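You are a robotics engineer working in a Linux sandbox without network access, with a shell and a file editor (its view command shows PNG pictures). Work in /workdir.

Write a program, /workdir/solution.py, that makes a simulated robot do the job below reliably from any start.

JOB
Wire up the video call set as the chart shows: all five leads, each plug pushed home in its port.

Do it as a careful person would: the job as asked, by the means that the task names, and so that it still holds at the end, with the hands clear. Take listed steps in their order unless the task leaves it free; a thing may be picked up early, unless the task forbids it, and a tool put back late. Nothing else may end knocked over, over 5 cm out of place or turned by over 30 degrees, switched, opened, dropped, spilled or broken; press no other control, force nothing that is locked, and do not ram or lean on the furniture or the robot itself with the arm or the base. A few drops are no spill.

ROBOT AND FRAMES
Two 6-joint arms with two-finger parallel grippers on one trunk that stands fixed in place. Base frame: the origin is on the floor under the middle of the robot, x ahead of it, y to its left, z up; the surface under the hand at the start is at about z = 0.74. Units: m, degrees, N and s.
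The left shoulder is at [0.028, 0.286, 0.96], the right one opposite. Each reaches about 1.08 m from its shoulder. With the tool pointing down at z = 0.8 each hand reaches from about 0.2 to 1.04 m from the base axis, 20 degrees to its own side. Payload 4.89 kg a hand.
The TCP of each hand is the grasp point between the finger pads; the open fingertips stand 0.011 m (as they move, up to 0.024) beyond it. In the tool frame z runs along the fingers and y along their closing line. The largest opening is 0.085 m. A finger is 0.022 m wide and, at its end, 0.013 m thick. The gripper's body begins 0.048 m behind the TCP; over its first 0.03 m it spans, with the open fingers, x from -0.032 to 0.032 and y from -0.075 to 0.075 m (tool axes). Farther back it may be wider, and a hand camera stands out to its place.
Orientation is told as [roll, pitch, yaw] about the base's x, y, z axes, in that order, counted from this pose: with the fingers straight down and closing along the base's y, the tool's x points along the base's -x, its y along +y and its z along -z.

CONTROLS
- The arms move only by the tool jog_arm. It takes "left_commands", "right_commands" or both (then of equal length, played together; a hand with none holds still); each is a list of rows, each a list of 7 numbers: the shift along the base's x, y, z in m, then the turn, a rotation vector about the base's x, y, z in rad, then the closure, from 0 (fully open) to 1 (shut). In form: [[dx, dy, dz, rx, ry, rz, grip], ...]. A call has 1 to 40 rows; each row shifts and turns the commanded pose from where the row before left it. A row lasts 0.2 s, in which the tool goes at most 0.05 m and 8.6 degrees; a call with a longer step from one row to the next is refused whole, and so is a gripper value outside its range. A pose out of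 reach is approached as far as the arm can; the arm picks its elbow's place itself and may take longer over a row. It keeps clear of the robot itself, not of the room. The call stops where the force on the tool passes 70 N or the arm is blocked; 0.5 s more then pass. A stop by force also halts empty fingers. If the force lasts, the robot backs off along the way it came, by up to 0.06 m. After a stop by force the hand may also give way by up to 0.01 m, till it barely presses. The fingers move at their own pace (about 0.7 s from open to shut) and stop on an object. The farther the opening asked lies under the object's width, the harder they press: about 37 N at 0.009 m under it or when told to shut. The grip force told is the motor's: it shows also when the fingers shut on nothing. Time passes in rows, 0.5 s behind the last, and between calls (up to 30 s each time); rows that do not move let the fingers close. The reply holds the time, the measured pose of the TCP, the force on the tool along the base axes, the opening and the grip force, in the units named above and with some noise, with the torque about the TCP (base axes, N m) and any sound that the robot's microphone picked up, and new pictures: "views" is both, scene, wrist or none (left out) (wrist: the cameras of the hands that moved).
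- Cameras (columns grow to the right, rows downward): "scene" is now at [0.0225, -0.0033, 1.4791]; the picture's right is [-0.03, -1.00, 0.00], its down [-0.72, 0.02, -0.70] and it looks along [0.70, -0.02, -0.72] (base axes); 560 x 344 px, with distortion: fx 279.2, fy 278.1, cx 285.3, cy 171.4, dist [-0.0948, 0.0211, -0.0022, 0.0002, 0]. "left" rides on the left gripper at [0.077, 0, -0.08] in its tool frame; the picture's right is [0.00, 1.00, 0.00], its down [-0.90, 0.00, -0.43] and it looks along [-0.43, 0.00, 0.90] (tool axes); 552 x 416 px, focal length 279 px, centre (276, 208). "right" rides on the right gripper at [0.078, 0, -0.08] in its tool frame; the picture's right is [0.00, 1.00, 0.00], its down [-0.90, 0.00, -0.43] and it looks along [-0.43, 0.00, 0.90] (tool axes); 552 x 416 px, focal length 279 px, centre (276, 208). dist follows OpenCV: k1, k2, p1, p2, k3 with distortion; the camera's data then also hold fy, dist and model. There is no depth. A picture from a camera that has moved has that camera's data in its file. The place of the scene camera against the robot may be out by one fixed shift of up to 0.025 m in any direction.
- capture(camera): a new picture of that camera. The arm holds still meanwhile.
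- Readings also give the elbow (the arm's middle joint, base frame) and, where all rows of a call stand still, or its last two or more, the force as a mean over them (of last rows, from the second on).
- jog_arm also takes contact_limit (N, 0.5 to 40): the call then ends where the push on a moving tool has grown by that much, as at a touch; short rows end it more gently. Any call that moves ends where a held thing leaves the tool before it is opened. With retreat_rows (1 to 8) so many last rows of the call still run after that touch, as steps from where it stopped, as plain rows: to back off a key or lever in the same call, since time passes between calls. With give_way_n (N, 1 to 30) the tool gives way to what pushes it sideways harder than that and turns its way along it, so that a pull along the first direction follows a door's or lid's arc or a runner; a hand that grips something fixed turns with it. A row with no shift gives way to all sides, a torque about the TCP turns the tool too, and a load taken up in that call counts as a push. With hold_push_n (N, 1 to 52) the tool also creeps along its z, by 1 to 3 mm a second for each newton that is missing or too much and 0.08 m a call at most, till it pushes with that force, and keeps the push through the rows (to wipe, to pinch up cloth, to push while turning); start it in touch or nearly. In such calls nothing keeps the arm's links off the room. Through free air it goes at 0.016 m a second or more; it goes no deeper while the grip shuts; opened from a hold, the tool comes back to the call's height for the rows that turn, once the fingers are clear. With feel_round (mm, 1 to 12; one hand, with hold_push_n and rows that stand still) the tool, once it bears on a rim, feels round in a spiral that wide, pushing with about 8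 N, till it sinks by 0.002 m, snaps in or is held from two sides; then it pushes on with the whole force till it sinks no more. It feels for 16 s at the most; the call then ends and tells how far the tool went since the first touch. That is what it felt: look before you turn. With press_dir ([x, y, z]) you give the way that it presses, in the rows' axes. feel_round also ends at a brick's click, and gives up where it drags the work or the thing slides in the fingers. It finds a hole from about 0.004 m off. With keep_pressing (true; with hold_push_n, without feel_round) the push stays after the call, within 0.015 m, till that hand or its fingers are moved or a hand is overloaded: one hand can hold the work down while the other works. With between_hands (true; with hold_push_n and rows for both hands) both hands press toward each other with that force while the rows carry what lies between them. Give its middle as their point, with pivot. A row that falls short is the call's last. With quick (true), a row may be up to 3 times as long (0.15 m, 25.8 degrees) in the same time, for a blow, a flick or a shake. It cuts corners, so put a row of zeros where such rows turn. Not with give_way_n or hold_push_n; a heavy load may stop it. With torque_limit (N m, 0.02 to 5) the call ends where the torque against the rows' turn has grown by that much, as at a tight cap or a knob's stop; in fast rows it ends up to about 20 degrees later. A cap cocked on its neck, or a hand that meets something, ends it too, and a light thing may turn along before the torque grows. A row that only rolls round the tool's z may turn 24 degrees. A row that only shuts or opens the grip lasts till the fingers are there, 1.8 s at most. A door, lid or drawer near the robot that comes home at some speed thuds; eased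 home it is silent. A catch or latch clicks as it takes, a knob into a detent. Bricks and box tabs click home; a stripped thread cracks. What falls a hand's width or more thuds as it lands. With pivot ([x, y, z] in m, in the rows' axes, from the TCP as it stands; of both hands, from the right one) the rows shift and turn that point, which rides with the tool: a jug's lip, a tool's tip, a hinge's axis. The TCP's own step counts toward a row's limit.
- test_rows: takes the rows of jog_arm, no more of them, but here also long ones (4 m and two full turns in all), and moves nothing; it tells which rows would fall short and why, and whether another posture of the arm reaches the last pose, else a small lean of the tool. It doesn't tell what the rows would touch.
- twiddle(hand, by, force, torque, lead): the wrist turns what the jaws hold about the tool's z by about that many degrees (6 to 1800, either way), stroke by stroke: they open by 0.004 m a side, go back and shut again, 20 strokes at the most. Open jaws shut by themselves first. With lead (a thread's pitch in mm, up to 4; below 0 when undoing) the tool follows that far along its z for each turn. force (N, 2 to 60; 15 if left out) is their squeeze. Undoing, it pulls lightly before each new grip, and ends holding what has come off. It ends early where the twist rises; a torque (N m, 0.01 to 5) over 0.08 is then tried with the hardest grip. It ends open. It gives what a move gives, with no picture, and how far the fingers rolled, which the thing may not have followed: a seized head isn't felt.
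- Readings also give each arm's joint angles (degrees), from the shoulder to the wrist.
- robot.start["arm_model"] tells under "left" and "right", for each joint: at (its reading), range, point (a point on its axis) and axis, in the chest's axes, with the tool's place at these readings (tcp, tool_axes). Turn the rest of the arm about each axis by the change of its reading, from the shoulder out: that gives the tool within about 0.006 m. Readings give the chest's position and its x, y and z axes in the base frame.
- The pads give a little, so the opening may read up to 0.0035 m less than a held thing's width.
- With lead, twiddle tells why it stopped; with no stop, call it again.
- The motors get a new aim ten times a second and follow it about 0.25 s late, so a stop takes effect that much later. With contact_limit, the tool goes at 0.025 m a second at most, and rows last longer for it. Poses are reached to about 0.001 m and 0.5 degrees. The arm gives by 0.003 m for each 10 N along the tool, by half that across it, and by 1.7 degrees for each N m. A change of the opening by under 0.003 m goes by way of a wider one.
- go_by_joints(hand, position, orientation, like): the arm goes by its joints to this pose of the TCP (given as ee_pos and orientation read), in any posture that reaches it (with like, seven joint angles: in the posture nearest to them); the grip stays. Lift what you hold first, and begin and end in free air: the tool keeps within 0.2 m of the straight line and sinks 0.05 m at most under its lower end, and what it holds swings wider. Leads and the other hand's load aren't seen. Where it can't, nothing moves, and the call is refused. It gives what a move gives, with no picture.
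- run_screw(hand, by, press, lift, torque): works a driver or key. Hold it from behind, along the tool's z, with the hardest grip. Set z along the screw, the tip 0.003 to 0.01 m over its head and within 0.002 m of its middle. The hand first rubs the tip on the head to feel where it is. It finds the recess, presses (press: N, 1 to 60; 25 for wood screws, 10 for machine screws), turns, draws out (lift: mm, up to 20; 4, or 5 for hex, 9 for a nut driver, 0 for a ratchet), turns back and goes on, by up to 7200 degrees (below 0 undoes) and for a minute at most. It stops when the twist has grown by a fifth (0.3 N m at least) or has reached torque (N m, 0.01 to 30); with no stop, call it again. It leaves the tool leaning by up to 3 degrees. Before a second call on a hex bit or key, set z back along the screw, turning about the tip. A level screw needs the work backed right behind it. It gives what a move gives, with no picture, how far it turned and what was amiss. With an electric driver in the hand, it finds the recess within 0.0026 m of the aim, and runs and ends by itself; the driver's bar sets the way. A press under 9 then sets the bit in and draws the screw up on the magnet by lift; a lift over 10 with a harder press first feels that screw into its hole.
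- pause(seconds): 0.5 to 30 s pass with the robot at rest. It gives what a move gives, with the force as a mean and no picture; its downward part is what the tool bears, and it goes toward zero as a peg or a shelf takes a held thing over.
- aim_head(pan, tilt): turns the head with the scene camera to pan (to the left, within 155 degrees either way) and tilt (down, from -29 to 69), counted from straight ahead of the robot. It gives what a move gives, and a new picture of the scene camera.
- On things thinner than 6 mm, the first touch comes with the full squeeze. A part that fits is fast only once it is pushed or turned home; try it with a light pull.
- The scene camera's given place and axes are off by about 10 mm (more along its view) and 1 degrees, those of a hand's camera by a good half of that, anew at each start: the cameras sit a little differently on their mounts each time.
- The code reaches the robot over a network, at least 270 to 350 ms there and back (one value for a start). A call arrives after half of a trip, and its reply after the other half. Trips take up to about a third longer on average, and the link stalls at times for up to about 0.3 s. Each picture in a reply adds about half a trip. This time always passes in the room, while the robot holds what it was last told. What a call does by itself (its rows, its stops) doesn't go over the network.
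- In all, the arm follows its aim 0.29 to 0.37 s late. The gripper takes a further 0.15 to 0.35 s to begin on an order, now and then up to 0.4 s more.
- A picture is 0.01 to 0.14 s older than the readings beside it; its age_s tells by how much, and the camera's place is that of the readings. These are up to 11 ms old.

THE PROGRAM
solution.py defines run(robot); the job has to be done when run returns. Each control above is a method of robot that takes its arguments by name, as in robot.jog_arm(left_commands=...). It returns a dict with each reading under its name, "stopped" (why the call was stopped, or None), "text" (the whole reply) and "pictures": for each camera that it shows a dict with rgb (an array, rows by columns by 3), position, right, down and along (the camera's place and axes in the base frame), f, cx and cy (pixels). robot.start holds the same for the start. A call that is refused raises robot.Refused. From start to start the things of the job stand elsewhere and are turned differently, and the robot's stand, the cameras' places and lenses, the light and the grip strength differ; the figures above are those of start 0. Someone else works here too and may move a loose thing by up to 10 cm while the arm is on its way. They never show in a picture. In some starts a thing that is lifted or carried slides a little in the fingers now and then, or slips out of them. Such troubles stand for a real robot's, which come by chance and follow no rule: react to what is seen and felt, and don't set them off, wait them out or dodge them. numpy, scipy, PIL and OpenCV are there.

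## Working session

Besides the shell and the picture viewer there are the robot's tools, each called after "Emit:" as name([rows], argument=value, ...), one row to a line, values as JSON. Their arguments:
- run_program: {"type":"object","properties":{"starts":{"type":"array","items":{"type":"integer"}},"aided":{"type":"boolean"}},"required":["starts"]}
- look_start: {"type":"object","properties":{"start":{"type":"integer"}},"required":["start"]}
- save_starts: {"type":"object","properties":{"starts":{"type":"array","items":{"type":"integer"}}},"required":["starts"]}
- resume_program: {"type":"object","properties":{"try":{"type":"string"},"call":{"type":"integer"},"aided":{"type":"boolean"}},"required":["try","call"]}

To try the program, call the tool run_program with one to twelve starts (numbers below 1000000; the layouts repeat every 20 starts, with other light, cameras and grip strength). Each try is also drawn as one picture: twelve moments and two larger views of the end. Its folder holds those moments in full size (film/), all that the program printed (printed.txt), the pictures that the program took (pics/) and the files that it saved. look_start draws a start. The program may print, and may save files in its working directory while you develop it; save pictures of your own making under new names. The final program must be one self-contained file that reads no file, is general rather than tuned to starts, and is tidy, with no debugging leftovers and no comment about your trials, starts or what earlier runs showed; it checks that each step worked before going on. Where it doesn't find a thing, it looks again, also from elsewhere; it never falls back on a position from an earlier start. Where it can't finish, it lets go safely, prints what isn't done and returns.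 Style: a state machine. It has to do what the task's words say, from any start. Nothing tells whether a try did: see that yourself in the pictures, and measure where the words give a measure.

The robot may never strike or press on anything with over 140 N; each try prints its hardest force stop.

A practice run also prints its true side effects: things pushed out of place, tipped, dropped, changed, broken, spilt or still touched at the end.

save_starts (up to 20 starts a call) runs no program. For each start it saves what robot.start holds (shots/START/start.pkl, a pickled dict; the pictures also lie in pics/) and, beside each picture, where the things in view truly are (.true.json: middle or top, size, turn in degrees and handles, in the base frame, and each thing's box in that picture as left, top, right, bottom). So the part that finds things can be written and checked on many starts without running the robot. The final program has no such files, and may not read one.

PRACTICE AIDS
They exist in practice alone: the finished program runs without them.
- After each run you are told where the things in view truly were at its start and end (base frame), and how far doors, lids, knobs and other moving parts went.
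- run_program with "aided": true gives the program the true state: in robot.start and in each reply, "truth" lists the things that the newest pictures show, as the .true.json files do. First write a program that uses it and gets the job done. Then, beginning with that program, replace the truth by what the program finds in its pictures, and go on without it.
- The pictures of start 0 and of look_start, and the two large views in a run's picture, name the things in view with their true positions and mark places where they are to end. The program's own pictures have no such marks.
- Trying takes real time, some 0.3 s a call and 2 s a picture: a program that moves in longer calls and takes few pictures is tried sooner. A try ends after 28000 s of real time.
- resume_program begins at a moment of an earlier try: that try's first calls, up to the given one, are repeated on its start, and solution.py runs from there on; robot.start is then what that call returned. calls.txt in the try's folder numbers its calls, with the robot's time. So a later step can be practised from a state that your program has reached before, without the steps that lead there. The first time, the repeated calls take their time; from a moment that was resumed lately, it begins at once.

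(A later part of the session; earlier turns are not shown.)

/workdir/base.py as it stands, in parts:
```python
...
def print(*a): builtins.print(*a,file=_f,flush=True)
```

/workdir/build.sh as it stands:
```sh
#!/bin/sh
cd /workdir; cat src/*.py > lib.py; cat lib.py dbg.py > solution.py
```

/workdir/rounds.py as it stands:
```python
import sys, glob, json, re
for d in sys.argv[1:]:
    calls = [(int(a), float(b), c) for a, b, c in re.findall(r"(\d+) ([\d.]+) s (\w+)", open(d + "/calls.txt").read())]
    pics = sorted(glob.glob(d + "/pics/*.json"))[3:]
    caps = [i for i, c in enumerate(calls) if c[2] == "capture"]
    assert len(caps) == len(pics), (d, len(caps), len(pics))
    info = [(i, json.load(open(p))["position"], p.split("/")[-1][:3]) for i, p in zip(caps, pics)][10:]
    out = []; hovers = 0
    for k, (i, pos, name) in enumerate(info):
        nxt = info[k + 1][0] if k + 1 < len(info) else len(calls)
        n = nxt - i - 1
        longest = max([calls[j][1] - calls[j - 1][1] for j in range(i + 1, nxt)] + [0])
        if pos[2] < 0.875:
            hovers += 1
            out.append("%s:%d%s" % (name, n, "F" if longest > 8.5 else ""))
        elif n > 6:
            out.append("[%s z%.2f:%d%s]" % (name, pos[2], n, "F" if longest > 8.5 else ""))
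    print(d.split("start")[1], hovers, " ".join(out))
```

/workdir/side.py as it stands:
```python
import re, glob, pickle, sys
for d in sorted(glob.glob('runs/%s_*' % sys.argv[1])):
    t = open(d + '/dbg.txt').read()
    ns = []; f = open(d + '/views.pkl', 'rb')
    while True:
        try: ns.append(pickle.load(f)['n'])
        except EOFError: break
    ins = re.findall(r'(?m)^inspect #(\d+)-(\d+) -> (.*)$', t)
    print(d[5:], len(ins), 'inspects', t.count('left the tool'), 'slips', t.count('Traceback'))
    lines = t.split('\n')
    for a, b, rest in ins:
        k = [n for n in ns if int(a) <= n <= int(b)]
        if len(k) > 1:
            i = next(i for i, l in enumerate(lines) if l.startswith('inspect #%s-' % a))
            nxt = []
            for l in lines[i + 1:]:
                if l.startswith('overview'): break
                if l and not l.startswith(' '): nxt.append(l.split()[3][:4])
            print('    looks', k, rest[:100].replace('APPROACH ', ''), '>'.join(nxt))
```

Emit:
run_program(starts=[9,1,2,6,7,12,15,16], aided=true)

```text
start 9: the program ran to its end; ended at 788 s after 347 calls; force stops 0; side effects: none; picture: runs/034_start9/film.png
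truly, at the start (base frame, m): green lead middle [0.641, 0.12, 0.742]; green plug middle [0.74, 0.213, 0.745], turned -59.0 degrees; green plug middle [0.769, 0.161, 0.745], turned -60.0 degrees; red lead middle [0.523, 0.271, 0.742]; red plug middle [0.654, 0.29, 0.745], turned -95.0 degrees; red plug middle [0.649, 0.23, 0.745], turned -95.0 degrees; blue lead middle [0.542, 0.041, 0.743]; blue plug middle [0.67, 0.052, 0.745], turned -97.0 degrees; blue plug middle [0.672, 0.006, 0.745], turned -94.0 degrees; yellow lead middle [0.51, -0.201, 0.742]; yellow plug middle [0.629, -0.139, 0.746], turned -75.0 degrees; yellow plug middle [0.645, -0.197, 0.746], turned -75.0 degrees; white lead middle [0.648, -0.059, 0.742]; white plug middle [0.778, -0.032, 0.746], turned -91.0 degrees; white plug middle [0.776, -0.092, 0.746], turned -91.0 degrees; power supply middle [0.62, 0.45, 0.781], turned 0.0 degrees
truly, at the end (base frame, m): green lead middle [0.677, 0.214, 0.755]; green plug middle [0.803, 0.142, 0.77], turned -90.0 degrees; red lead middle [0.681, 0.185, 0.754]; red plug middle [0.799, 0.226, 0.77], turned -90.0 degrees; red plug middle [0.799, 0.082, 0.77], turned -90.0 degrees; blue lead middle [0.672, -0.024, 0.755]; blue plug middle [0.801, 0.022, 0.77], turned -90.0 degrees; blue plug middle [0.8, -0.058, 0.771], turned -89.0 degrees; yellow lead middle [0.675, -0.184, 0.754]; yellow plug middle [0.804, -0.118, 0.77], turned -90.0 degrees; yellow plug middle [0.804, -0.258, 0.77], turned -90.0 degrees; white lead middle [0.675, -0.243, 0.753]; white plug middle [0.801, -0.178, 0.77], turned -90.0 degrees; white plug middle [0.801, -0.318, 0.77], turned -90.0 degrees; power supply middle [0.62, 0.45, 0.781], turned 0.0 degrees; blue drive middle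 [0.71, -0.49, 0.748], turned -94.0 degrees
All five leads are plugged in.

start 1: the program ran to its end; ended at 898 s after 417 calls; force stops 0; side effects: none; picture: runs/034_start1/film.png
truly, at the start (base frame, m): green lead middle [0.654, 0.111, 0.742]; green plug middle [0.753, 0.202, 0.745], turned -61.0 degrees; green plug middle [0.783, 0.149, 0.745], turned -61.0 degrees; red lead middle [0.555, 0.368, 0.742]; red plug middle [0.688, 0.371, 0.745], turned -102.0 degrees; red plug middle [0.675, 0.312, 0.745], turned -102.0 degrees; blue lead middle [0.61, 0.012, 0.742]; blue plug middle [0.729, 0.07, 0.745], turned -77.0 degrees; blue plug middle [0.743, 0.012, 0.745], turned -77.0 degrees; yellow lead middle [0.506, -0.281, 0.743]; yellow plug middle [0.618, -0.207, 0.747], turned -66.0 degrees; yellow plug middle [0.639, -0.259, 0.746], turned -68.0 degrees; white lead middle [0.644, -0.162, 0.742]; white plug middle [0.74, -0.071, 0.746], turned -59.0 degrees; white plug middle [0.77, -0.123, 0.746], turned -59.0 degrees; power supply middle [0.62, 0.5, 0.781], turned 0.0 degrees
truly, at the end (base frame, m): green lead middle [0.676, 0.265, 0.754]; green plug middle [0.802, 0.192, 0.77], turned -90.0 degrees; red lead middle [0.68, 0.23, 0.753]; red plug middle [0.799, 0.276, 0.77], turned -90.0 degrees; red plug middle [0.799, 0.132, 0.77], turned -90.0 degrees; blue lead middle [0.673, 0.027, 0.754]; blue plug middle [0.801, 0.072, 0.77], turned -90.0 degrees; blue plug middle [0.801, -0.008, 0.77], turned -90.0 degrees; yellow lead middle [0.676, -0.147, 0.753]; yellow plug middle [0.804, -0.068, 0.77], turned -90.0 degrees; yellow plug middle [0.803, -0.208, 0.769], turned -90.0 degrees; white lead middle [0.682, -0.172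, 0.753]; white plug middle [0.801, -0.128, 0.77], turned -89.0 degrees; white plug middle [0.801, -0.267, 0.77], turned -92.0 degrees; power supply middle [0.62, 0.5, 0.781], turned 0.0 degrees; blue drive middle [0.71, -0.44, 0.748], turned -94.0 degrees
All five leads are plugged in.

start 2: the program ran to its end; ended at 855 s after 391 calls; force stops 0; side effects: none; picture: runs/034_start2/film.png
truly, at the start (base frame, m): green lead middle [0.495, 0.186, 0.742]; green plug middle [0.622, 0.235, 0.745], turned -85.0 degrees; green plug middle [0.627, 0.175, 0.745], turned -85.0 degrees; red lead middle [0.369, 0.253, 0.742]; red plug middle [0.496, 0.291, 0.745], turned -86.0 degrees; red plug middle [0.5, 0.231, 0.745], turned -86.0 degrees; blue lead middle [0.455, -0.021, 0.742]; blue plug middle [0.574, 0.049, 0.745], turned -72.0 degrees; blue plug middle [0.582, -0.011, 0.745], turned -70.0 degrees; yellow lead middle [0.492, -0.169, 0.742]; yellow plug middle [0.631, -0.173, 0.746], turned -117.0 degrees; yellow plug middle [0.604, -0.227, 0.746], turned -117.0 degrees; white lead middle [0.414, -0.1, 0.743]; white plug middle [0.538, -0.068, 0.746], turned -89.0 degrees; white plug middle [0.549, -0.125, 0.746], turned -92.0 degrees; power supply middle [0.47, 0.5, 0.781], turned 0.0 degrees
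truly, at the end (base frame, m): green lead middle [0.544, 0.277, 0.757]; green plug middle [0.653, 0.192, 0.77], turned -90.0 degrees; green plug middle [0.653, 0.358, 0.77], turned -90.0 degrees; red lead middle [0.524, 0.206, 0.753]; red plug middle [0.649, 0.276, 0.77], turned -90.0 degrees; red plug middle [0.649, 0.132, 0.771], turned -91.0 degrees; blue lead middle [0.523, 0.037, 0.754]; blue plug middle [0.651, 0.072, 0.77], turned -90.0 degrees; blue plug middle [0.65, -0.008, 0.77], turned -90.0 degrees; yellow lead middle [0.528, -0.156, 0.755]; yellow plug middle [0.654, -0.068, 0.77], turned -90.0 degrees; yellow plug middle [0.653, -0.208, 0.77], turned -90.0 degrees; white lead middle [0.526, -0.182, 0.753]; white plug middle [0.651, -0.128, 0.77], turned -90.0 degrees; white plug middle [0.651, -0.268, 0.77], turned -90.0 degrees; power supply middle [0.47, 0.5, 0.781], turned 0.0 degrees
All five leads are plugged in.

start 6: the program ran to its end; ended at 834 s after 366 calls; force stops 0; side effects: none; picture: runs/034_start6/film.png
truly, at the start (base frame, m): green lead middle [0.513, 0.1, 0.742]; green plug middle [0.639, 0.051, 0.745], turned -124.0 degrees; green plug middle [0.605, 0.002, 0.745], turned -124.0 degrees; red lead middle [0.539, 0.227, 0.742]; red plug middle [0.671, 0.209, 0.745], turned -111.0 degrees; red plug middle [0.649, 0.153, 0.745], turned -111.0 degrees; blue lead middle [0.53, -0.034, 0.742]; blue plug middle [0.657, -0.075, 0.745], turned -121.0 degrees; blue plug middle [0.626, -0.126, 0.745], turned -121.0 degrees; yellow lead middle [0.546, -0.363, 0.742]; yellow plug middle [0.678, -0.341, 0.746], turned -93.0 degrees; yellow plug middle [0.675, -0.4, 0.746], turned -93.0 degrees; white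 lead middle [0.468, -0.236, 0.742]; white plug middle [0.598, -0.209, 0.746], turned -91.0 degrees; white plug middle [0.597, -0.269, 0.746], turned -91.0 degrees; power supply middle [0.57, 0.35, 0.781], turned 0.0 degrees
truly, at the end (base frame, m): green lead middle [0.627, 0.115, 0.754]; green plug middle [0.753, 0.042, 0.77], turned -90.0 degrees; red lead middle [0.63, 0.081, 0.753]; red plug middle [0.749, 0.126, 0.77], turned -90.0 degrees; red plug middle [0.749, -0.018, 0.77], turned -90.0 degrees; blue lead middle [0.623, -0.123, 0.754]; blue plug middle [0.751, -0.078, 0.77], turned -90.0 degrees; blue plug middle [0.751, -0.158, 0.77], turned -90.0 degrees; yellow lead middle [0.626, -0.294, 0.754]; yellow plug middle [0.754, -0.218, 0.77], turned -90.0 degrees; yellow plug middle [0.754, -0.358, 0.77], turned -90.0 degrees; white lead middle [0.63, -0.321, 0.753]; white plug middle [0.751, -0.278, 0.77], turned -90.0 degrees; white plug middle [0.751, -0.418, 0.77], turned -90.0 degrees; power supply middle [0.57, 0.35, 0.781], turned 0.0 degrees; blue drive middle [0.66, -0.59, 0.748], turned -94.0 degrees
All five leads are plugged in.

start 7: the program ran to its end; ended at 820 s after 356 calls; force stops 0; side effects: none; picture: runs/034_start7/film.png
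truly, at the start (base frame, m): green lead middle [0.565, 0.191, 0.742]; green plug middle [0.695, 0.227, 0.745], turned -87.0 degrees; green plug middle [0.698, 0.167, 0.745], turned -87.0 degrees; red lead middle [0.63, 0.38, 0.742]; red plug middle [0.762, 0.372, 0.745], turned -107.0 degrees; red plug middle [0.745, 0.314, 0.745], turned -107.0 degrees; blue lead middle [0.648, 0.032, 0.742]; blue plug middle [0.773, 0.075, 0.745], turned -84.0 degrees; blue plug middle [0.78, 0.015, 0.745], turned -84.0 degrees; yellow lead middle [0.638, -0.186, 0.742]; yellow plug middle [0.764, -0.234, 0.746], turned -124.0 degrees; yellow plug middle [0.731, -0.284, 0.746], turned -124.0 degrees; white lead middle [0.605, -0.047, 0.742]; white plug middle [0.735, -0.021, 0.746], turned -92.0 degrees; white plug middle [0.733, -0.081, 0.746], turned -92.0 degrees; power supply middle [0.62, 0.5, 0.781], turned 0.0 degrees
truly, at the end (base frame, m): green lead middle [0.677, 0.266, 0.754]; green plug middle [0.803, 0.192, 0.77], turned -90.0 degrees; red lead middle [0.682, 0.237, 0.753]; red plug middle [0.799, 0.276, 0.77], turned -91.0 degrees; red plug middle [0.799, 0.132, 0.77], turned -90.0 degrees; blue lead middle [0.673, 0.027, 0.754]; blue plug middle [0.8, 0.072, 0.77], turned -90.0 degrees; blue plug middle [0.8, -0.008, 0.77], turned -90.0 degrees; yellow lead middle [0.675, -0.135, 0.754]; yellow plug middle [0.804, -0.068, 0.77], turned -90.0 degrees; yellow plug middle [0.803, -0.208, 0.77], turned -90.0 degrees; white lead middle [0.675, -0.193, 0.752]; white plug middle [0.801, -0.128, 0.77], turned -90.0 degrees; white plug middle [0.801, -0.268, 0.77], turned -91.0 degrees; power supply middle [0.62, 0.5, 0.781], turned 0.0 degrees; blue drive middle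 [0.71, -0.44, 0.748], turned -94.0 degrees
All five leads are plugged in.

start 12: the program ran to its end; ended at 900 s after 419 calls; force stops 0; side effects: none; picture: runs/034_start12/film.png
truly, at the start (base frame, m): green lead middle [0.55, 0.355, 0.743]; green plug middle [0.684, 0.345, 0.745], turned -107.0 degrees; green plug middle [0.667, 0.288, 0.745], turned -107.0 degrees; red lead middle [0.472, 0.387, 0.742]; red plug middle [0.603, 0.402, 0.745], turned -97.0 degrees; red plug middle [0.596, 0.342, 0.745], turned -97.0 degrees; blue lead middle [0.539, 0.019, 0.743]; blue plug middle [0.627, 0.116, 0.745], turned -56.0 degrees; blue plug middle [0.663, 0.068, 0.745], turned -58.0 degrees; yellow lead middle [0.437, -0.247, 0.742]; yellow plug middle [0.542, -0.163, 0.746], turned -64.0 degrees; yellow plug middle [0.568, -0.217, 0.746], turned -64.0 degrees; white lead middle [0.531, -0.065, 0.743]; white plug middle [0.656, -0.02, 0.746], turned -82.0 degrees; white plug middle [0.662, -0.079, 0.746], turned -86.0 degrees; power supply middle [0.52, 0.55, 0.781], turned 0.0 degrees
truly, at the end (base frame, m): green lead middle [0.576, 0.323, 0.755]; green plug middle [0.703, 0.242, 0.77], turned -90.0 degrees; red lead middle [0.575, 0.265, 0.753]; red plug middle [0.699, 0.326, 0.77], turned -90.0 degrees; red plug middle [0.699, 0.182, 0.77], turned -90.0 degrees; blue lead middle [0.593, 0.027, 0.755]; blue plug middle [0.7, 0.122, 0.77], turned -89.0 degrees; blue plug middle [0.7, 0.042, 0.77], turned -90.0 degrees; yellow lead middle [0.575, -0.087, 0.755]; yellow plug middle [0.704, -0.018, 0.77], turned -90.0 degrees; yellow plug middle [0.704, -0.158, 0.77], turned -90.0 degrees; white lead middle [0.582, -0.116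, 0.752]; white plug middle [0.701, -0.078, 0.77], turned -91.0 degrees; white plug middle [0.701, -0.218, 0.77], turned -90.0 degrees; power supply middle [0.52, 0.55, 0.781], turned 0.0 degrees; blue drive middle [0.61, -0.39, 0.748], turned -94.0 degrees
All five leads are plugged in.

start 15: the program ran to its end; ended at 821 s after 371 calls; force stops 0; side effects: none; picture: runs/034_start15/film.png
truly, at the start (base frame, m): green lead middle [0.649, 0.171, 0.742]; green plug middle [0.783, 0.156, 0.745], turned -110.0 degrees; green plug middle [0.762, 0.099, 0.745], turned -110.0 degrees; red lead middle [0.656, 0.27, 0.742]; red plug middle [0.79, 0.276, 0.745], turned -95.0 degrees; red plug middle [0.775, 0.219, 0.745], turned -106.0 degrees; blue lead middle [0.559, -0.08, 0.742]; blue plug middle [0.685, -0.039, 0.745], turned -85.0 degrees; blue plug middle [0.691, -0.099, 0.745], turned -85.0 degrees; yellow lead middle [0.579, -0.367, 0.742]; yellow plug middle [0.707, -0.323, 0.746], turned -84.0 degrees; yellow plug middle [0.713, -0.383, 0.746], turned -84.0 degrees; white lead middle [0.616, -0.25, 0.742]; white plug middle [0.728, -0.179, 0.746], turned -71.0 degrees; white plug middle [0.748, -0.236, 0.746], turned -71.0 degrees; power supply middle [0.62, 0.4, 0.781], turned 0.0 degrees
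truly, at the end (base frame, m): green lead middle [0.677, 0.166, 0.754]; green plug middle [0.803, 0.258, 0.77], turned -90.0 degrees; green plug middle [0.803, 0.092, 0.77], turned -90.0 degrees; red lead middle [0.682, 0.137, 0.753]; red plug middle [0.799, 0.176, 0.77], turned -90.0 degrees; red plug middle [0.799, 0.032, 0.77], turned -90.0 degrees; blue lead middle [0.673, -0.062, 0.754]; blue plug middle [0.8, -0.028, 0.77], turned -90.0 degrees; blue plug middle [0.801, -0.107, 0.77], turned -90.0 degrees; yellow lead middle [0.676, -0.246, 0.754]; yellow plug middle [0.804, -0.167, 0.77], turned -90.0 degrees; yellow plug middle [0.804, -0.308, 0.77], turned -90.0 degrees; white lead middle [0.68, -0.272, 0.754]; white plug middle [0.801, -0.228, 0.77], turned -89.0 degrees; white plug middle [0.801, -0.367, 0.77], turned -91.0 degrees; power supply middle [0.62, 0.4, 0.781], turned 0.0 degrees
All five leads are plugged in.

start 16: the program ran to its end; ended at 847 s after 376 calls; force stops 0; side effects: none; picture: runs/034_start16/film.png
truly, at the start (base frame, m): green lead middle [0.584, 0.125, 0.742]; green plug middle [0.694, 0.203, 0.745], turned -67.0 degrees; green plug middle [0.717, 0.148, 0.745], turned -67.0 degrees; red lead middle [0.468, 0.193, 0.742]; red plug middle [0.574, 0.273, 0.745], turned -66.0 degrees; red plug middle [0.598, 0.218, 0.745], turned -66.0 degrees; blue lead middle [0.606, -0.014, 0.742]; blue plug middle [0.738, 0.003, 0.745], turned -96.0 degrees; blue plug middle [0.732, -0.057, 0.745], turned -96.0 degrees; yellow lead middle [0.429, -0.31, 0.741]; yellow plug middle [0.521, -0.213, 0.746], turned -56.0 degrees; yellow plug middle [0.555, -0.263, 0.746], turned -56.0 degrees; white lead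 middle [0.565, -0.14, 0.742]; white plug middle [0.696, -0.159, 0.746], turned -111.0 degrees; white plug middle [0.674, -0.215, 0.746], turned -111.0 degrees; power supply middle [0.57, 0.45, 0.781], turned 0.0 degrees
truly, at the end (base frame, m): green lead middle [0.628, 0.21, 0.755]; green plug middle [0.753, 0.308, 0.77], turned -89.0 degrees; green plug middle [0.753, 0.142, 0.77], turned -90.0 degrees; red lead middle [0.629, 0.181, 0.754]; red plug middle [0.749, 0.226, 0.77], turned -90.0 degrees; red plug middle [0.749, 0.082, 0.77], turned -90.0 degrees; blue lead middle [0.623, -0.013, 0.754]; blue plug middle [0.75, 0.022, 0.77], turned -90.0 degrees; blue plug middle [0.751, -0.058, 0.77], turned -90.0 degrees; yellow lead middle [0.626, -0.196, 0.753]; yellow plug middle [0.754, -0.118, 0.77], turned -90.0 degrees; yellow plug middle [0.754, -0.258, 0.77], turned -90.0 degrees; white lead middle [0.631, -0.218, 0.753]; white plug middle [0.751, -0.178, 0.77], turned -90.0 degrees; white plug middle [0.751, -0.317, 0.77], turned -92.0 degrees; power supply middle [0.57, 0.45, 0.781], turned 0.0 degrees
All five leads are plugged in.
```

```bash
cd /workdir && python3 side.py 034
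```

```text
034_start1 17 inspects 0 slips 0
    looks [328, 330] port 6 r y[-81 -159] y22 q1.00 try 1 SET_DOWN tilt 0 yaw 22 shift -18 clr 4.5 entry [-16. 1 GRAS>OVER
034_start12 17 inspects 0 slips 0
    looks [311, 313] port 6 r y[-95 -158] y25 q0.73 try 1 CARRY tilt 8 yaw 25 shift -2 clr 4.5 entry [4. -20.]  GRAS>CARR>INSE>RELE>OVER
034_start15 17 inspects 0 slips 0
034_start16 16 inspects 0 slips 0
034_start2 16 inspects 0 slips 0
034_start6 16 inspects 2 slips 0
034_start7 15 inspects 0 slips 0
034_start9 14 inspects 0 slips 0
```

```bash
cd /workdir && ./build.sh && cp lib.py solution.py && cp lib.py old/lib_final4.py && python3 -m py_compile solution.py && awk 'length>120' solution.py | wc -l && diff old/lib_final3.py solution.py; grep -nE "open\(|pickle|truth|dbg|say\(" solution.py; tail -4 solution.py
```

```text
0
420c420
< SURE, DOUBTFUL = 0.55, 0.45
---
> PLAIN, SURE, DOUBTFUL = 0.7, 0.55, 0.45
974c974
<         """A picture from above a place of the row's frame, as nearly as the boxes and the microphone allow."""
---
>         """A picture from above a place of the row's frame, as nearly as the things around allow."""
976c976
<         self.travel(hand, (min(x + 0.059, limit), y, 0.11), -12.0)
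---
>         self.travel(hand, (min(x + 0.059, limit), np.clip(y, -0.44, 0.42), 0.11), -12.0)
978a979,989
>     def sightings(self, sought):
>         """Fits of the plug with their views: from above and, while it isn't plain, as under a cable, from aside."""
>         x, y, _ = self.row.from_base(sought.position)
>         for back, aside in ((0.0, 0.0), (0.0, 0.1), (0.0, -0.1), (0.1, 0.0)):
>             view = self.look_down(self.take_hand(y + aside, self.row.places()[self.port]), x - back, y + aside)
>             fits = self.plugs_in([view], sought.name) + [locate(sought, view, self.row)]
>             fit = max(fits, key=lambda plug: plug.quality * (np.linalg.norm(plug.position - sought.position) < 0.015))
>             yield fit, view
>             if fit.quality > PLAIN:
>                 return
> 
1179c1190
<         """Looks at the plug from above and plans the grip: for the port if there is room, else to lay it free."""
---
>         """Looks at the plug closely and plans the grip: for the port if there is room, else to lay it free."""
1181c1192,1194
<         x, y, _ = self.row.from_base(sought.position)
---
>         y = self.row.from_base(sought.position)[1]
>         sightings = list(self.sightings(sought))
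>         self.plug, view = max(sightings, key=lambda sighting: sighting[0].quality)
1183,1185d1195
<         view = self.look_down(self.hand, x, y)
<         fits = self.plugs_in([view], sought.name) + [locate(sought, view, self.row)]
<         self.plug = max(fits, key=lambda plug: plug.quality * (np.linalg.norm(plug.position - sought.position) < 0.015))
1194c1204,1205
<             clutter = self.around = self.clutter(plug, find_cables(view, self.row, plug, (0.002, 0.017, 0.032)))
---
>             cables = find_cables(sightings[0][1], self.row, plug, (0.002, 0.017, 0.032))
>             clutter = self.around = self.clutter(plug, cables)


def run(robot):
    Job(robot).run()
```

Emit:
run_program(starts=[20409,20420,20443,20465,20487,20510,20532,20553,20575,20596,20618,20641])

```text
start 20409: the program ran to its end; ended at 529 s after 230 calls; force stops 0; side effects: none; picture: runs/035_start20409/film.png
truly, at the start (base frame, m): green lead middle [0.641, 0.12, 0.742]; green plug middle [0.74, 0.213, 0.745], turned -59.0 degrees; green plug middle [0.769, 0.161, 0.745], turned -60.0 degrees; red lead middle [0.523, 0.271, 0.742]; red plug middle [0.654, 0.29, 0.745], turned -95.0 degrees; red plug middle [0.649, 0.23, 0.745], turned -95.0 degrees; blue lead middle [0.542, 0.041, 0.743]; blue plug middle [0.67, 0.052, 0.745], turned -97.0 degrees; blue plug middle [0.672, 0.006, 0.745], turned -94.0 degrees; yellow lead middle [0.51, -0.201, 0.742]; yellow plug middle [0.629, -0.139, 0.746], turned -75.0 degrees; yellow plug middle [0.645, -0.197, 0.746], turned -75.0 degrees; white lead middle [0.648, -0.059, 0.742]; white plug middle [0.778, -0.032, 0.746], turned -91.0 degrees; white plug middle [0.776, -0.092, 0.746], turned -91.0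 degrees; power supply middle [0.62, 0.45, 0.781], turned 0.0 degrees
truly, at the end (base frame, m): green lead middle [0.687, 0.19, 0.754]; green plug middle [0.803, 0.142, 0.77], turned -90.0 degrees; red lead middle [0.674, 0.156, 0.754]; red plug middle [0.799, 0.226, 0.77], turned -90.0 degrees; red plug middle [0.799, 0.082, 0.77], turned -90.0 degrees; blue lead middle [0.673, -0.023, 0.754]; blue plug middle [0.8, 0.022, 0.77], turned -90.0 degrees; blue plug middle [0.8, -0.058, 0.77], turned -90.0 degrees; yellow lead middle [0.675, -0.192, 0.754]; yellow plug middle [0.804, -0.118, 0.77], turned -90.0 degrees; yellow plug middle [0.804, -0.258, 0.77], turned -90.0 degrees; white lead middle [0.675, -0.246, 0.753]; white plug middle [0.801, -0.178, 0.77], turned -90.0 degrees; white plug middle [0.801, -0.318, 0.77], turned -90.0 degrees; power supply middle [0.62, 0.45, 0.781], turned 0.0 degrees; blue drive middle [0.71, -0.49, 0.748], turned -94.0 degrees
All five leads are plugged in.

start 20420: the program ran to its end; ended at 586 s after 263 calls; force stops 0; side effects: none; picture: runs/035_start20420/film.png
truly, at the start (base frame, m): green lead middle [0.584, 0.083, 0.742]; green plug middle [0.715, 0.106, 0.745], turned -93.0 degrees; green plug middle [0.713, 0.032, 0.745], turned -103.0 degrees; red lead middle [0.645, 0.259, 0.742]; red plug middle [0.774, 0.23, 0.745], turned -116.0 degrees; red plug middle [0.748, 0.176, 0.745], turned -116.0 degrees; blue lead middle [0.659, 0.049, 0.743]; blue plug middle [0.787, 0.072, 0.745], turned -89.0 degrees; blue plug middle [0.79, 0.012, 0.745], turned -95.0 degrees; yellow lead middle [0.574, -0.235, 0.743]; yellow plug middle [0.703, -0.19, 0.746], turned -84.0 degrees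; yellow plug middle [0.705, -0.25, 0.746], turned -78.0 degrees; white lead middle [0.679, -0.209, 0.742]; white plug middle [0.802, -0.165, 0.746], turned -84.0 degrees; white plug middle [0.812, -0.224, 0.746], turned -83.0 degrees; power supply middle [0.67, 0.4, 0.781], turned 0.0 degrees
truly, at the end (base frame, m): green lead middle [0.731, 0.151, 0.755]; green plug middle [0.853, 0.258, 0.77], turned -90.0 degrees; green plug middle [0.853, 0.092, 0.77], turned -90.0 degrees; red lead middle [0.725, 0.116, 0.754]; red plug middle [0.849, 0.176, 0.77], turned -90.0 degrees; red plug middle [0.849, 0.032, 0.77], turned -90.0 degrees; blue lead middle [0.723, -0.071, 0.754]; blue plug middle [0.851, -0.028, 0.77], turned -90.0 degrees; blue plug middle [0.851, -0.108, 0.77], turned -90.0 degrees; yellow lead middle [0.727, -0.254, 0.753]; yellow plug middle [0.854, -0.168, 0.77], turned -90.0 degrees; yellow plug middle [0.854, -0.308, 0.77], turned -90.0 degrees; white lead middle [0.727, -0.278, 0.754]; white plug middle [0.851, -0.228, 0.77], turned -90.0 degrees; white plug middle [0.851, -0.368, 0.77], turned -90.0 degrees; power supply middle [0.67, 0.4, 0.781], turned 0.0 degrees
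All five leads are plugged in.

start 20443: the program ran to its end; ended at 548 s after 226 calls; force stops 0; side effects: none; picture: runs/035_start20443/film.png
truly, at the start (base frame, m): green lead middle [0.61, 0.212, 0.742]; green plug middle [0.744, 0.226, 0.745], turned -97.0 degrees; green plug middle [0.737, 0.167, 0.745], turned -97.0 degrees; red lead middle [0.622, 0.363, 0.742]; red plug middle [0.736, 0.43, 0.745], turned -73.0 degrees; red plug middle [0.754, 0.373, 0.745], turned -73.0 degrees; blue lead middle [0.66, -0.042, 0.743]; blue plug middle [0.752, 0.046, 0.745], turned -64.0 degrees; blue plug middle [0.791, -0.001, 0.745], turned -59.0 degrees; yellow lead middle [0.652, -0.228, 0.742]; yellow plug middle [0.767, -0.158, 0.746], turned -71.0 degrees; yellow plug middle [0.787, -0.215, 0.746], turned -72.0 degrees; white lead middle [0.545, -0.101, 0.742]; white plug middle [0.659, -0.033, 0.746], turned -71.0 degrees; white plug middle [0.677, -0.09, 0.746], turned -72.0 degrees; power supply middle [0.62, 0.55, 0.781], turned 0.0 degrees
truly, at the end (base frame, m): green lead middle [0.677, 0.316, 0.754]; green plug middle [0.803, 0.408, 0.77], turned -90.0 degrees; green plug middle [0.803, 0.242, 0.77], turned -90.0 degrees; red lead middle [0.682, 0.287, 0.753]; red plug middle [0.799, 0.326, 0.77], turned -90.0 degrees; red plug middle [0.799, 0.182, 0.769], turned -90.0 degrees; blue lead middle [0.673, 0.087, 0.755]; blue plug middle [0.801, 0.122, 0.77], turned -90.0 degrees; blue plug middle [0.8, 0.042, 0.77], turned -90.0 degrees; yellow lead middle [0.679, -0.111, 0.753]; yellow plug middle [0.804, -0.018, 0.77], turned -90.0 degrees; yellow plug middle [0.804, -0.158, 0.77], turned -90.0 degrees; white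 lead middle [0.675, -0.138, 0.755]; white plug middle [0.801, -0.078, 0.77], turned -90.0 degrees; white plug middle [0.801, -0.218, 0.77], turned -90.0 degrees; power supply middle [0.62, 0.55, 0.781], turned 0.0 degrees
All five leads are plugged in.

start 20465: the program ran to its end; ended at 629 s after 267 calls; force stops 0; side effects: none; picture: runs/035_start20465/film.png
truly, at the start (base frame, m): green lead middle [0.603, 0.125, 0.742]; green plug middle [0.723, 0.184, 0.745], turned -74.0 degrees; green plug middle [0.739, 0.127, 0.745], turned -78.0 degrees; red lead middle [0.576, 0.217, 0.742]; red plug middle [0.674, 0.308, 0.745], turned -57.0 degrees; red plug middle [0.703, 0.255, 0.745], turned -60.0 degrees; blue lead middle [0.653, 0.04, 0.742]; blue plug middle [0.782, 0.072, 0.745], turned -89.0 degrees; blue plug middle [0.783, 0.012, 0.745], turned -89.0 degrees; yellow lead middle [0.534, -0.199, 0.742]; yellow plug middle [0.668, -0.186, 0.746], turned -97.0 degrees; yellow plug middle [0.66, -0.245, 0.746], turned -97.0 degrees; white lead middle [0.69, -0.118, 0.742]; white plug middle [0.789, -0.033, 0.746], turned -58.0 degrees; white plug middle [0.821, -0.084, 0.746], turned -58.0 degrees; power supply middle [0.67, 0.5, 0.781], turned 0.0 degrees
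truly, at the end (base frame, m): green lead middle [0.736, 0.241, 0.754]; green plug middle [0.853, 0.192, 0.77], turned -90.0 degrees; red lead middle [0.724, 0.208, 0.755]; red plug middle [0.849, 0.276, 0.77], turned -90.0 degrees; red plug middle [0.849, 0.132, 0.77], turned -91.0 degrees; blue lead middle [0.723, 0.027, 0.755]; blue plug middle [0.851, 0.072, 0.77], turned -90.0 degrees; blue plug middle [0.85, -0.008, 0.771], turned -90.0 degrees; yellow lead middle [0.726, -0.147, 0.754]; yellow plug middle [0.854, -0.068, 0.77], turned -90.0 degrees; yellow plug middle [0.854, -0.208, 0.77], turned -90.0 degrees; white lead middle [0.729, -0.172, 0.753]; white plug middle [0.851, -0.128, 0.77], turned -90.0 degrees; white plug middle [0.851, -0.268, 0.77], turned -90.0 degrees; power supply middle [0.67, 0.5, 0.781], turned 0.0 degrees; blue drive middle [0.76, -0.44, 0.748], turned -94.0 degrees
All five leads are plugged in.

start 20487: the program ran to its end; ended at 519 s after 235 calls; force stops 0; side effects: none; picture: runs/035_start20487/film.png
truly, at the start (base frame, m): green lead middle [0.565, 0.191, 0.742]; green plug middle [0.695, 0.227, 0.745], turned -87.0 degrees; green plug middle [0.698, 0.167, 0.745], turned -87.0 degrees; red lead middle [0.63, 0.38, 0.742]; red plug middle [0.762, 0.372, 0.745], turned -107.0 degrees; red plug middle [0.745, 0.314, 0.745], turned -107.0 degrees; blue lead middle [0.648, 0.032, 0.742]; blue plug middle [0.773, 0.075, 0.745], turned -84.0 degrees; blue plug middle [0.78, 0.015, 0.745], turned -84.0 degrees; yellow lead middle [0.638, -0.186, 0.742]; yellow plug middle [0.764, -0.234, 0.746], turned -124.0 degrees; yellow plug middle [0.731, -0.284, 0.746], turned -124.0 degrees;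 white lead middle [0.605, -0.047, 0.742]; white plug middle [0.735, -0.021, 0.746], turned -92.0 degrees; white plug middle [0.733, -0.081, 0.746], turned -92.0 degrees; power supply middle [0.62, 0.5, 0.781], turned 0.0 degrees
truly, at the end (base frame, m): green lead middle [0.677, 0.265, 0.754]; green plug middle [0.803, 0.358, 0.77], turned -90.0 degrees; green plug middle [0.803, 0.192, 0.77], turned -90.0 degrees; red lead middle [0.682, 0.236, 0.753]; red plug middle [0.799, 0.276, 0.77], turned -90.0 degrees; red plug middle [0.799, 0.132, 0.77], turned -90.0 degrees; blue lead middle [0.673, 0.027, 0.755]; blue plug middle [0.8, 0.072, 0.77], turned -90.0 degrees; blue plug middle [0.801, -0.008, 0.77], turned -90.0 degrees; yellow lead middle [0.678, -0.158, 0.753]; yellow plug middle [0.803, -0.068, 0.77], turned -90.0 degrees; yellow plug middle [0.804, -0.208, 0.77], turned -90.0 degrees; white lead middle [0.675, -0.185, 0.755]; white plug middle [0.801, -0.128, 0.77], turned -90.0 degrees; white plug middle [0.801, -0.268, 0.77], turned -90.0 degrees; power supply middle [0.62, 0.5, 0.781], turned 0.0 degrees
All five leads are plugged in.

start 20510: the program ran to its end; ended at 567 s after 248 calls; force stops 0; side effects: none; picture: runs/035_start20510/film.png
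truly, at the start (base frame, m): green lead middle [0.663, 0.074, 0.742]; green plug middle [0.789, 0.124, 0.745], turned -115.0 degrees; green plug middle [0.764, 0.069, 0.745], turned -115.0 degrees; red lead middle [0.565, 0.132, 0.742]; red plug middle [0.693, 0.166, 0.745], turned -88.0 degrees; red plug middle [0.695, 0.106, 0.745], turned -88.0 degrees; blue lead middle [0.593, -0.128, 0.742]; blue plug middle [0.724, -0.107, 0.745], turned -94.0 degrees; blue plug middle [0.72, -0.167, 0.745], turned -94.0 degrees; yellow lead middle [0.511, -0.382, 0.742]; yellow plug middle [0.626, -0.312, 0.746], turned -72.0 degrees; yellow plug middle [0.645, -0.369, 0.746], turned -72.0 degrees; white lead middle [0.518, -0.277, 0.742]; white plug middle [0.629, -0.204, 0.746], turned -70.0 degrees; white plug middle [0.65, -0.261, 0.746], turned -70.0 degrees; power supply middle [0.62, 0.35, 0.781], turned 0.0 degrees
truly, at the end (base frame, m): green lead middle [0.699, 0.08, 0.755]; green plug middle [0.803, 0.042, 0.77], turned -90.0 degrees; red lead middle [0.674, 0.054, 0.752]; red plug middle [0.799, 0.126, 0.769], turned -90.0 degrees; red plug middle [0.8, -0.018, 0.77], turned -90.0 degrees; blue lead middle [0.673, -0.113, 0.754]; blue plug middle [0.801, -0.078, 0.77], turned -90.0 degrees; blue plug middle [0.801, -0.158, 0.77], turned -90.0 degrees; yellow lead middle [0.688, -0.328, 0.753]; yellow plug middle [0.804, -0.217, 0.77], turned -90.0 degrees; yellow plug middle [0.804, -0.357, 0.77], turned -90.0 degrees; white lead middle [0.675, -0.352, 0.753]; white plug middle [0.801, -0.278, 0.77], turned -90.0 degrees; white plug middle [0.801, -0.418, 0.77], turned -90.0 degrees; power supply middle [0.62, 0.35, 0.781], turned 0.0 degrees; blue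 drive middle [0.71, -0.59, 0.748], turned -94.0 degrees
All five leads are plugged in.

start 20532: the program ran to its end; ended at 540 s after 237 calls; force stops 0; side effects: none; picture: runs/035_start20532/film.png
truly, at the start (base frame, m): green lead middle [0.55, 0.355, 0.743]; green plug middle [0.684, 0.345, 0.745], turned -107.0 degrees; green plug middle [0.667, 0.288, 0.745], turned -107.0 degrees; red lead middle [0.472, 0.387, 0.742]; red plug middle [0.603, 0.402, 0.745], turned -97.0 degrees; red plug middle [0.596, 0.342, 0.745], turned -97.0 degrees; blue lead middle [0.539, 0.019, 0.743]; blue plug middle [0.627, 0.116, 0.745], turned -56.0 degrees; blue plug middle [0.663, 0.068, 0.745], turned -58.0 degrees; yellow lead middle [0.437, -0.247, 0.742]; yellow plug middle [0.542, -0.163, 0.746], turned -64.0 degrees; yellow plug middle [0.568, -0.217, 0.746], turned -64.0 degrees; white lead middle [0.531, -0.065, 0.743]; white plug middle [0.656, -0.02, 0.746], turned -82.0 degrees; white plug middle [0.662, -0.079, 0.746], turned -86.0 degrees; power supply middle [0.52, 0.55, 0.781], turned 0.0 degrees
truly, at the end (base frame, m): green lead middle [0.584, 0.293, 0.753]; green plug middle [0.703, 0.242, 0.77], turned -90.0 degrees; red lead middle [0.574, 0.26, 0.754]; red plug middle [0.699, 0.326, 0.77], turned -90.0 degrees; red plug middle [0.699, 0.182, 0.77], turned -90.0 degrees; blue lead middle [0.589, 0.032, 0.755]; blue plug middle [0.7, 0.121, 0.77], turned -89.0 degrees; blue plug middle [0.7, 0.042, 0.77], turned -90.0 degrees; yellow lead middle [0.575, -0.089, 0.754]; yellow plug middle [0.704, -0.018, 0.77], turned -90.0 degrees; yellow plug middle [0.704, -0.158, 0.77], turned -90.0 degrees; white lead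 middle [0.584, -0.113, 0.754]; white plug middle [0.701, -0.078, 0.77], turned -90.0 degrees; white plug middle [0.701, -0.217, 0.77], turned -92.0 degrees; power supply middle [0.52, 0.55, 0.781], turned 0.0 degrees; blue drive middle [0.61, -0.39, 0.748], turned -94.0 degrees
All five leads are plugged in.

start 20553: the program ran to its end; ended at 695 s after 314 calls; force stops 1, the hardest at 271 N; side effects: none; picture: runs/035_start20553/film.png
truly, at the start (base frame, m): green lead middle [0.612, 0.016, 0.742]; green plug middle [0.709, 0.109, 0.745], turned -59.0 degrees; green plug middle [0.74, 0.058, 0.745], turned -59.0 degrees; red lead middle [0.636, 0.214, 0.742]; red plug middle [0.769, 0.216, 0.745], turned -102.0 degrees; red plug middle [0.756, 0.158, 0.745], turned -102.0 degrees; blue lead middle [0.558, -0.109, 0.743]; blue plug middle [0.652, -0.014, 0.745], turned -57.0 degrees; blue plug middle [0.68, -0.061, 0.746], turned -56.0 degrees; yellow lead middle [0.661, -0.299, 0.742]; yellow plug middle [0.789, -0.34, 0.746], turned -120.0 degrees; yellow plug middle [0.759, -0.392, 0.746], turned -120.0 degrees; white lead middle [0.654, -0.122, 0.743]; white plug middle [0.773, -0.067, 0.746], turned -76.0 degrees; white plug middle [0.787, -0.125, 0.746], turned -78.0 degrees; power supply middle [0.62, 0.4, 0.781], turned 0.0 degrees
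truly, at the end (base frame, m): green lead middle [0.678, 0.164, 0.754]; green plug middle [0.803, 0.092, 0.77], turned -90.0 degrees; red lead middle [0.681, 0.135, 0.754]; red plug middle [0.799, 0.176, 0.77], turned -90.0 degrees; red plug middle [0.799, 0.032, 0.769], turned -90.0 degrees; blue lead middle [0.678, -0.091, 0.753]; blue plug middle [0.8, -0.028, 0.77], turned -90.0 degrees; blue plug middle [0.8, -0.108, 0.771], turned -90.0 degrees; yellow lead middle [0.676, -0.241, 0.751]; yellow plug middle [0.803, -0.168, 0.77], turned -90.0 degrees; yellow plug middle [0.803, -0.308, 0.77], turned -90.0 degrees; white lead middle [0.706, -0.239, 0.755]; white plug middle [0.801, -0.228, 0.77], turned -90.0 degrees; white plug middle [0.801, -0.368, 0.77], turned -91.0 degrees; power supply middle [0.62, 0.4, 0.781], turned 0.0 degrees; blue drive middle [0.71, -0.54, 0.748], turned -94.0 degrees
All five leads are plugged in.

start 20575: the program ran to its end; ended at 587 s after 258 calls; force stops 0; side effects: none; picture: runs/035_start20575/film.png
truly, at the start (base frame, m): green lead middle [0.649, 0.171, 0.742]; green plug middle [0.783, 0.155, 0.745], turned -110.0 degrees; green plug middle [0.762, 0.099, 0.745], turned -110.0 degrees; red lead middle [0.656, 0.269, 0.742]; red plug middle [0.79, 0.275, 0.745], turned -95.0 degrees; red plug middle [0.775, 0.219, 0.745], turned -106.0 degrees; blue lead middle [0.559, -0.081, 0.742]; blue plug middle [0.685, -0.039, 0.745], turned -85.0 degrees; blue plug middle [0.691, -0.099, 0.745], turned -85.0 degrees; yellow lead middle [0.579, -0.367, 0.742]; yellow plug middle [0.707, -0.324, 0.746], turned -84.0 degrees; yellow plug middle [0.713, -0.383, 0.746], turned -84.0 degrees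; white lead middle [0.616, -0.25, 0.742]; white plug middle [0.728, -0.179, 0.746], turned -71.0 degrees; white plug middle [0.747, -0.236, 0.746], turned -71.0 degrees; power supply middle [0.62, 0.4, 0.781], turned 0.0 degrees
truly, at the end (base frame, m): green lead middle [0.695, 0.165, 0.756]; green plug middle [0.803, 0.092, 0.77], turned -90.0 degrees; red lead middle [0.674, 0.112, 0.754]; red plug middle [0.799, 0.176, 0.77], turned -90.0 degrees; red plug middle [0.799, 0.032, 0.77], turned -90.0 degrees; blue lead middle [0.673, -0.073, 0.754]; blue plug middle [0.8, -0.028, 0.77], turned -90.0 degrees; blue plug middle [0.8, -0.108, 0.77], turned -90.0 degrees; yellow lead middle [0.676, -0.245, 0.754]; yellow plug middle [0.804, -0.168, 0.77], turned -90.0 degrees; yellow plug middle [0.804, -0.308, 0.77], turned -90.0 degrees; white lead middle [0.68, -0.272, 0.753]; white plug middle [0.801, -0.228, 0.77], turned -90.0 degrees; white plug middle [0.801, -0.368, 0.77], turned -90.0 degrees; power supply middle [0.62, 0.4, 0.781], turned 0.0 degrees; blue drive middle [0.71, -0.54, 0.748], turned -94.0 degrees
All five leads are plugged in.

start 20596: the program ran to its end; ended at 546 s after 241 calls; force stops 0; side effects: none; picture: runs/035_start20596/film.png
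truly, at the start (base frame, m): green lead middle [0.584, 0.125, 0.742]; green plug middle [0.694, 0.203, 0.745], turned -67.0 degrees; green plug middle [0.717, 0.148, 0.745], turned -67.0 degrees; red lead middle [0.468, 0.193, 0.742]; red plug middle [0.574, 0.273, 0.745], turned -66.0 degrees; red plug middle [0.598, 0.218, 0.745], turned -66.0 degrees; blue lead middle [0.606, -0.014, 0.742]; blue plug middle [0.738, 0.003, 0.745], turned -96.0 degrees; blue plug middle [0.732, -0.057, 0.745], turned -96.0 degrees; yellow lead middle [0.429, -0.31, 0.741]; yellow plug middle [0.521, -0.213, 0.746], turned -56.0 degrees; yellow plug middle [0.555, -0.263, 0.746], turned -56.0 degrees; white lead middle [0.565, -0.14, 0.742]; white plug middle [0.696, -0.159, 0.746], turned -111.0 degrees; white plug middle [0.674, -0.215, 0.746], turned -111.0 degrees; power supply middle [0.57, 0.45, 0.781], turned 0.0 degrees
truly, at the end (base frame, m): green lead middle [0.635, 0.193, 0.754]; green plug middle [0.753, 0.308, 0.77], turned -90.0 degrees; green plug middle [0.753, 0.142, 0.77], turned -90.0 degrees; red lead middle [0.624, 0.159, 0.755]; red plug middle [0.749, 0.226, 0.77], turned -90.0 degrees; red plug middle [0.749, 0.082, 0.77], turned -90.0 degrees; blue lead middle [0.623, -0.013, 0.754]; blue plug middle [0.75, 0.022, 0.77], turned -90.0 degrees; blue plug middle [0.751, -0.058, 0.77], turned -90.0 degrees; yellow lead middle [0.628, -0.208, 0.754]; yellow plug middle [0.753, -0.118, 0.77], turned -90.0 degrees; yellow plug middle [0.754, -0.258, 0.77], turned -90.0 degrees; white lead middle [0.626, -0.235, 0.754]; white plug middle [0.751, -0.178, 0.77], turned -90.0 degrees; white plug middle [0.751, -0.318, 0.77], turned -90.0 degrees; power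 supply middle [0.57, 0.45, 0.781], turned 0.0 degrees
All five leads are plugged in.

start 20618: the program ran to its end; ended at 631 s after 271 calls; force stops 0; side effects: none; picture: runs/035_start20618/film.png
truly, at the start (base frame, m): green lead middle [0.556, 0.08, 0.742]; green plug middle [0.685, 0.116, 0.745], turned -87.0 degrees; green plug middle [0.688, 0.059, 0.745], turned -87.0 degrees; red lead middle [0.588, 0.202, 0.742]; red plug middle [0.72, 0.212, 0.745], turned -99.0 degrees; red plug middle [0.711, 0.152, 0.745], turned -99.0 degrees; blue lead middle [0.598, 0.014, 0.744]; blue plug middle [0.721, -0.038, 0.745], turned -122.0 degrees; blue plug middle [0.684, -0.085, 0.745], turned -124.0 degrees; yellow lead middle [0.534, -0.334, 0.742]; yellow plug middle [0.657, -0.28, 0.746], turned -79.0 degrees; yellow plug middle [0.668, -0.338, 0.746], turned -79.0 degrees; white lead middle [0.624, -0.234, 0.742]; white plug middle [0.734, -0.161, 0.746], turned -69.0 degrees; white plug middle [0.755, -0.217, 0.746], turned -70.0 degrees; power supply middle [0.62, 0.4, 0.781], turned 0.0 degrees
truly, at the end (base frame, m): green lead middle [0.681, 0.149, 0.755]; green plug middle [0.803, 0.092, 0.77], turned -90.0 degrees; red lead middle [0.675, 0.115, 0.753]; red plug middle [0.799, 0.176, 0.77], turned -90.0 degrees; red plug middle [0.799, 0.032, 0.77], turned -90.0 degrees; blue lead middle [0.673, -0.073, 0.754]; blue plug middle [0.801, -0.028, 0.77], turned -90.0 degrees; blue plug middle [0.801, -0.108, 0.77], turned -90.0 degrees; yellow lead middle [0.676, -0.245, 0.754]; yellow plug middle [0.804, -0.168, 0.77], turned -90.0 degrees; yellow plug middle [0.804, -0.308, 0.77], turned -90.0 degrees; white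 lead middle [0.68, -0.272, 0.753]; white plug middle [0.801, -0.228, 0.77], turned -90.0 degrees; white plug middle [0.801, -0.368, 0.77], turned -90.0 degrees; power supply middle [0.62, 0.4, 0.781], turned 0.0 degrees; blue drive middle [0.71, -0.54, 0.748], turned -94.0 degrees
All five leads are plugged in.

start 20641: the program ran to its end; ended at 587 s after 265 calls; force stops 0; side effects: none; picture: runs/035_start20641/film.png
truly, at the start (base frame, m): green lead middle [0.654, 0.111, 0.742]; green plug middle [0.753, 0.202, 0.745], turned -61.0 degrees; green plug middle [0.783, 0.149, 0.745], turned -61.0 degrees; red lead middle [0.555, 0.368, 0.742]; red plug middle [0.688, 0.371, 0.745], turned -102.0 degrees; red plug middle [0.675, 0.312, 0.745], turned -102.0 degrees; blue lead middle [0.61, 0.012, 0.742]; blue plug middle [0.729, 0.07, 0.745], turned -77.0 degrees; blue plug middle [0.743, 0.012, 0.745], turned -77.0 degrees; yellow lead middle [0.506, -0.281, 0.743]; yellow plug middle [0.618, -0.207, 0.747], turned -66.0 degrees; yellow plug middle [0.639, -0.259, 0.746], turned -68.0 degrees; white lead middle [0.644, -0.162, 0.742]; white plug middle [0.74, -0.071, 0.746], turned -59.0 degrees; white plug middle [0.77, -0.123, 0.746], turned -59.0 degrees; power supply middle [0.62, 0.5, 0.781], turned 0.0 degrees
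truly, at the end (base frame, m): green lead middle [0.684, 0.245, 0.753]; green plug middle [0.803, 0.358, 0.77], turned -90.0 degrees; green plug middle [0.803, 0.192, 0.77], turned -90.0 degrees; red lead middle [0.675, 0.211, 0.755]; red plug middle [0.799, 0.276, 0.771], turned -90.0 degrees; red plug middle [0.799, 0.132, 0.77], turned -90.0 degrees; blue lead middle [0.673, 0.027, 0.754]; blue plug middle [0.8, 0.072, 0.77], turned -90.0 degrees; blue plug middle [0.8, -0.008, 0.77], turned -90.0 degrees; yellow lead middle [0.676, -0.131, 0.754]; yellow plug middle [0.803, -0.068, 0.77], turned -90.0 degrees; yellow plug middle [0.803, -0.208, 0.77], turned -90.0 degrees; white lead middle [0.675, -0.198, 0.753]; white plug middle [0.801, -0.128, 0.77], turned -90.0 degrees; white plug middle [0.801, -0.268, 0.77], turned -90.0 degrees; power supply middle [0.62, 0.5, 0.781], turned 0.0 degrees
All five leads are plugged in.
```

```bash
cd /workdir && python3 rounds.py runs/035_start20553; grep -vE "s (jog_arm|capture)$" runs/035_start20553/calls.txt | head; cat runs/035_start20553/printed.txt; ls runs/035_start20553/film; ls runs/035_start20553/pics | grep png | tr '\n' ' ' | sed 's/.png//g; s/_left/L/g; s/_right/R/g'; echo; python3 - <<'EOF'
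L=[l.split() for l in open('/workdir/runs/035_start20553/calls.txt')]
t=0; out=[]
for l in L:
    out.append('%s%s' % (('\n' if 0 else '') + ('C' + l[0] if l[3]=='capture' else '%.1f' % (float(l[1])-t)), '')); t=float(l[1])
print(' '.join(out))
EOF
```

```text
20553 13 040:9 065:9 087:9 109:9 130:9 153:11 178:8 199:13 223:11 [240 z0.91:8] 259:10 278:9 296:9 317:11
All five leads are plugged in.
00_0s.png
01_24s.png
02_62s.png
03_96s.png
04_130s.png
05_166s.png
06_212s.png
07_272s.png
08_344s.png
09_450s.png
10_561s.png
11_695s.png
000L 000R 000_scene 001L 002R 004L 007R 009L 012L 014L 020R 022R 025R 030L 032R 036R 040R 055R 057L 061R 065R 078R 080L 083R 087R 100R 102L 105R 109R 121R 123L 127R 130R 142R 144L 148L 153L 167L 169R 172R 178R 188R 190L 193R 199R 214R 216L 220R 223R 236R 238R 240R 250R 252L 255L 259L 271L 273R 275L 278L 289L 291R 293L 296L 307L 309R 312L 317L 330L 332R 334L 337L 339L 342L 344L 346L 349R 351R 353R 355R 357R 
C1 C2 2.1 C4 3.5 C6 4.6 C8 2.5 C10 2.3 C12 1.7 2.9 2.3 C16 2.5 C18 2.2 C20 1.7 2.9 11.1 C24 2.8 C26 8.1 2.3 C29 2.9 3.7 C32 2.7 2.3 6.8 5.4 3.7 2.3 2.1 1.7 2.1 C42 2.7 C44 5.3 2.1 C47 3.4 3.5 C50 2.6 2.3 3.3 7.9 2.5 4.0 2.8 2.1 2.3 C60 2.7 C62 6.4 C64 3.5 3.5 C67 2.6 2.3 3.3 4.3 2.4 4.1 2.3 2.1 2.1 C77 1.5 C79 5.3 2.1 C82 3.5 3.7 C85 2.6 2.3 3.3 8.1 2.5 3.7 2.3 1.9 2.3 C95 2.6 C97 4.9 2.5 C100 3.2 3.7 C103 2.6 2.3 3.3 7.3 2.5 3.7 2.3 1.9 2.1 C113 2.6 C115 4.8 2.3 C118 3.8 3.7 2.3 2.1 C123 2.3 2.5 1.5 2.1 3.1 5.0 2.5 3.6 2.4 1.9 2.5 C135 2.7 C137 4.0 2.1 C140 3.2 3.7 2.3 2.2 C145 1.9 1.3 1.7 1.4 2.1 1.9 1.3 2.3 C154 2.7 C156 4.3 2.1 C159 3.1 3.7 2.3 2.3 C164 1.8 1.3 1.7 2.5 1.5 2.1 5.2 2.1 3.7 2.3 1.9 1.7 2.3 C178 2.7 C180 4.7 2.3 C183 3.4 3.7 C186 2.4 2.3 3.3 3.8 2.5 3.3 1.7 1.3 2.3 1.9 1.7 C198 1.6 C200 1.8 C202 2.4 3.9 2.5 2.1 2.3 2.0 1.3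 2.5 C211 2.6 C213 3.8 1.9 C216 3.2 3.7 C219 2.5 1.3 2.3 3.3 6.2 2.5 3.5 2.3 1.9 2.3 C230 2.7 C232 3.7 C234 3.1 3.7 C237 2.4 2.3 3.3 2.6 2.4 3.6 2.5 1.9 2.1 C247 1.5 C249 2.9 C251 3.7 3.7 C254 2.6 2.3 3.4 7.7 2.5 3.7 2.3 1.9 2.5 C264 1.4 C266 3.2 2.1 C269 3.1 3.7 2.1 2.1 C274 2.4 2.3 1.5 1.9 3.0 2.0 2.5 3.6 2.8 1.9 2.1 C286 2.6 C288 2.5 C290 2.0 C292 2.2 C294 3.1 1.5 C297 1.6 C299 2.0 C301 3.8 3.5 C304 1.8 C306 1.9 C308 2.0 C310 1.8 C312 1.6 2.3
```

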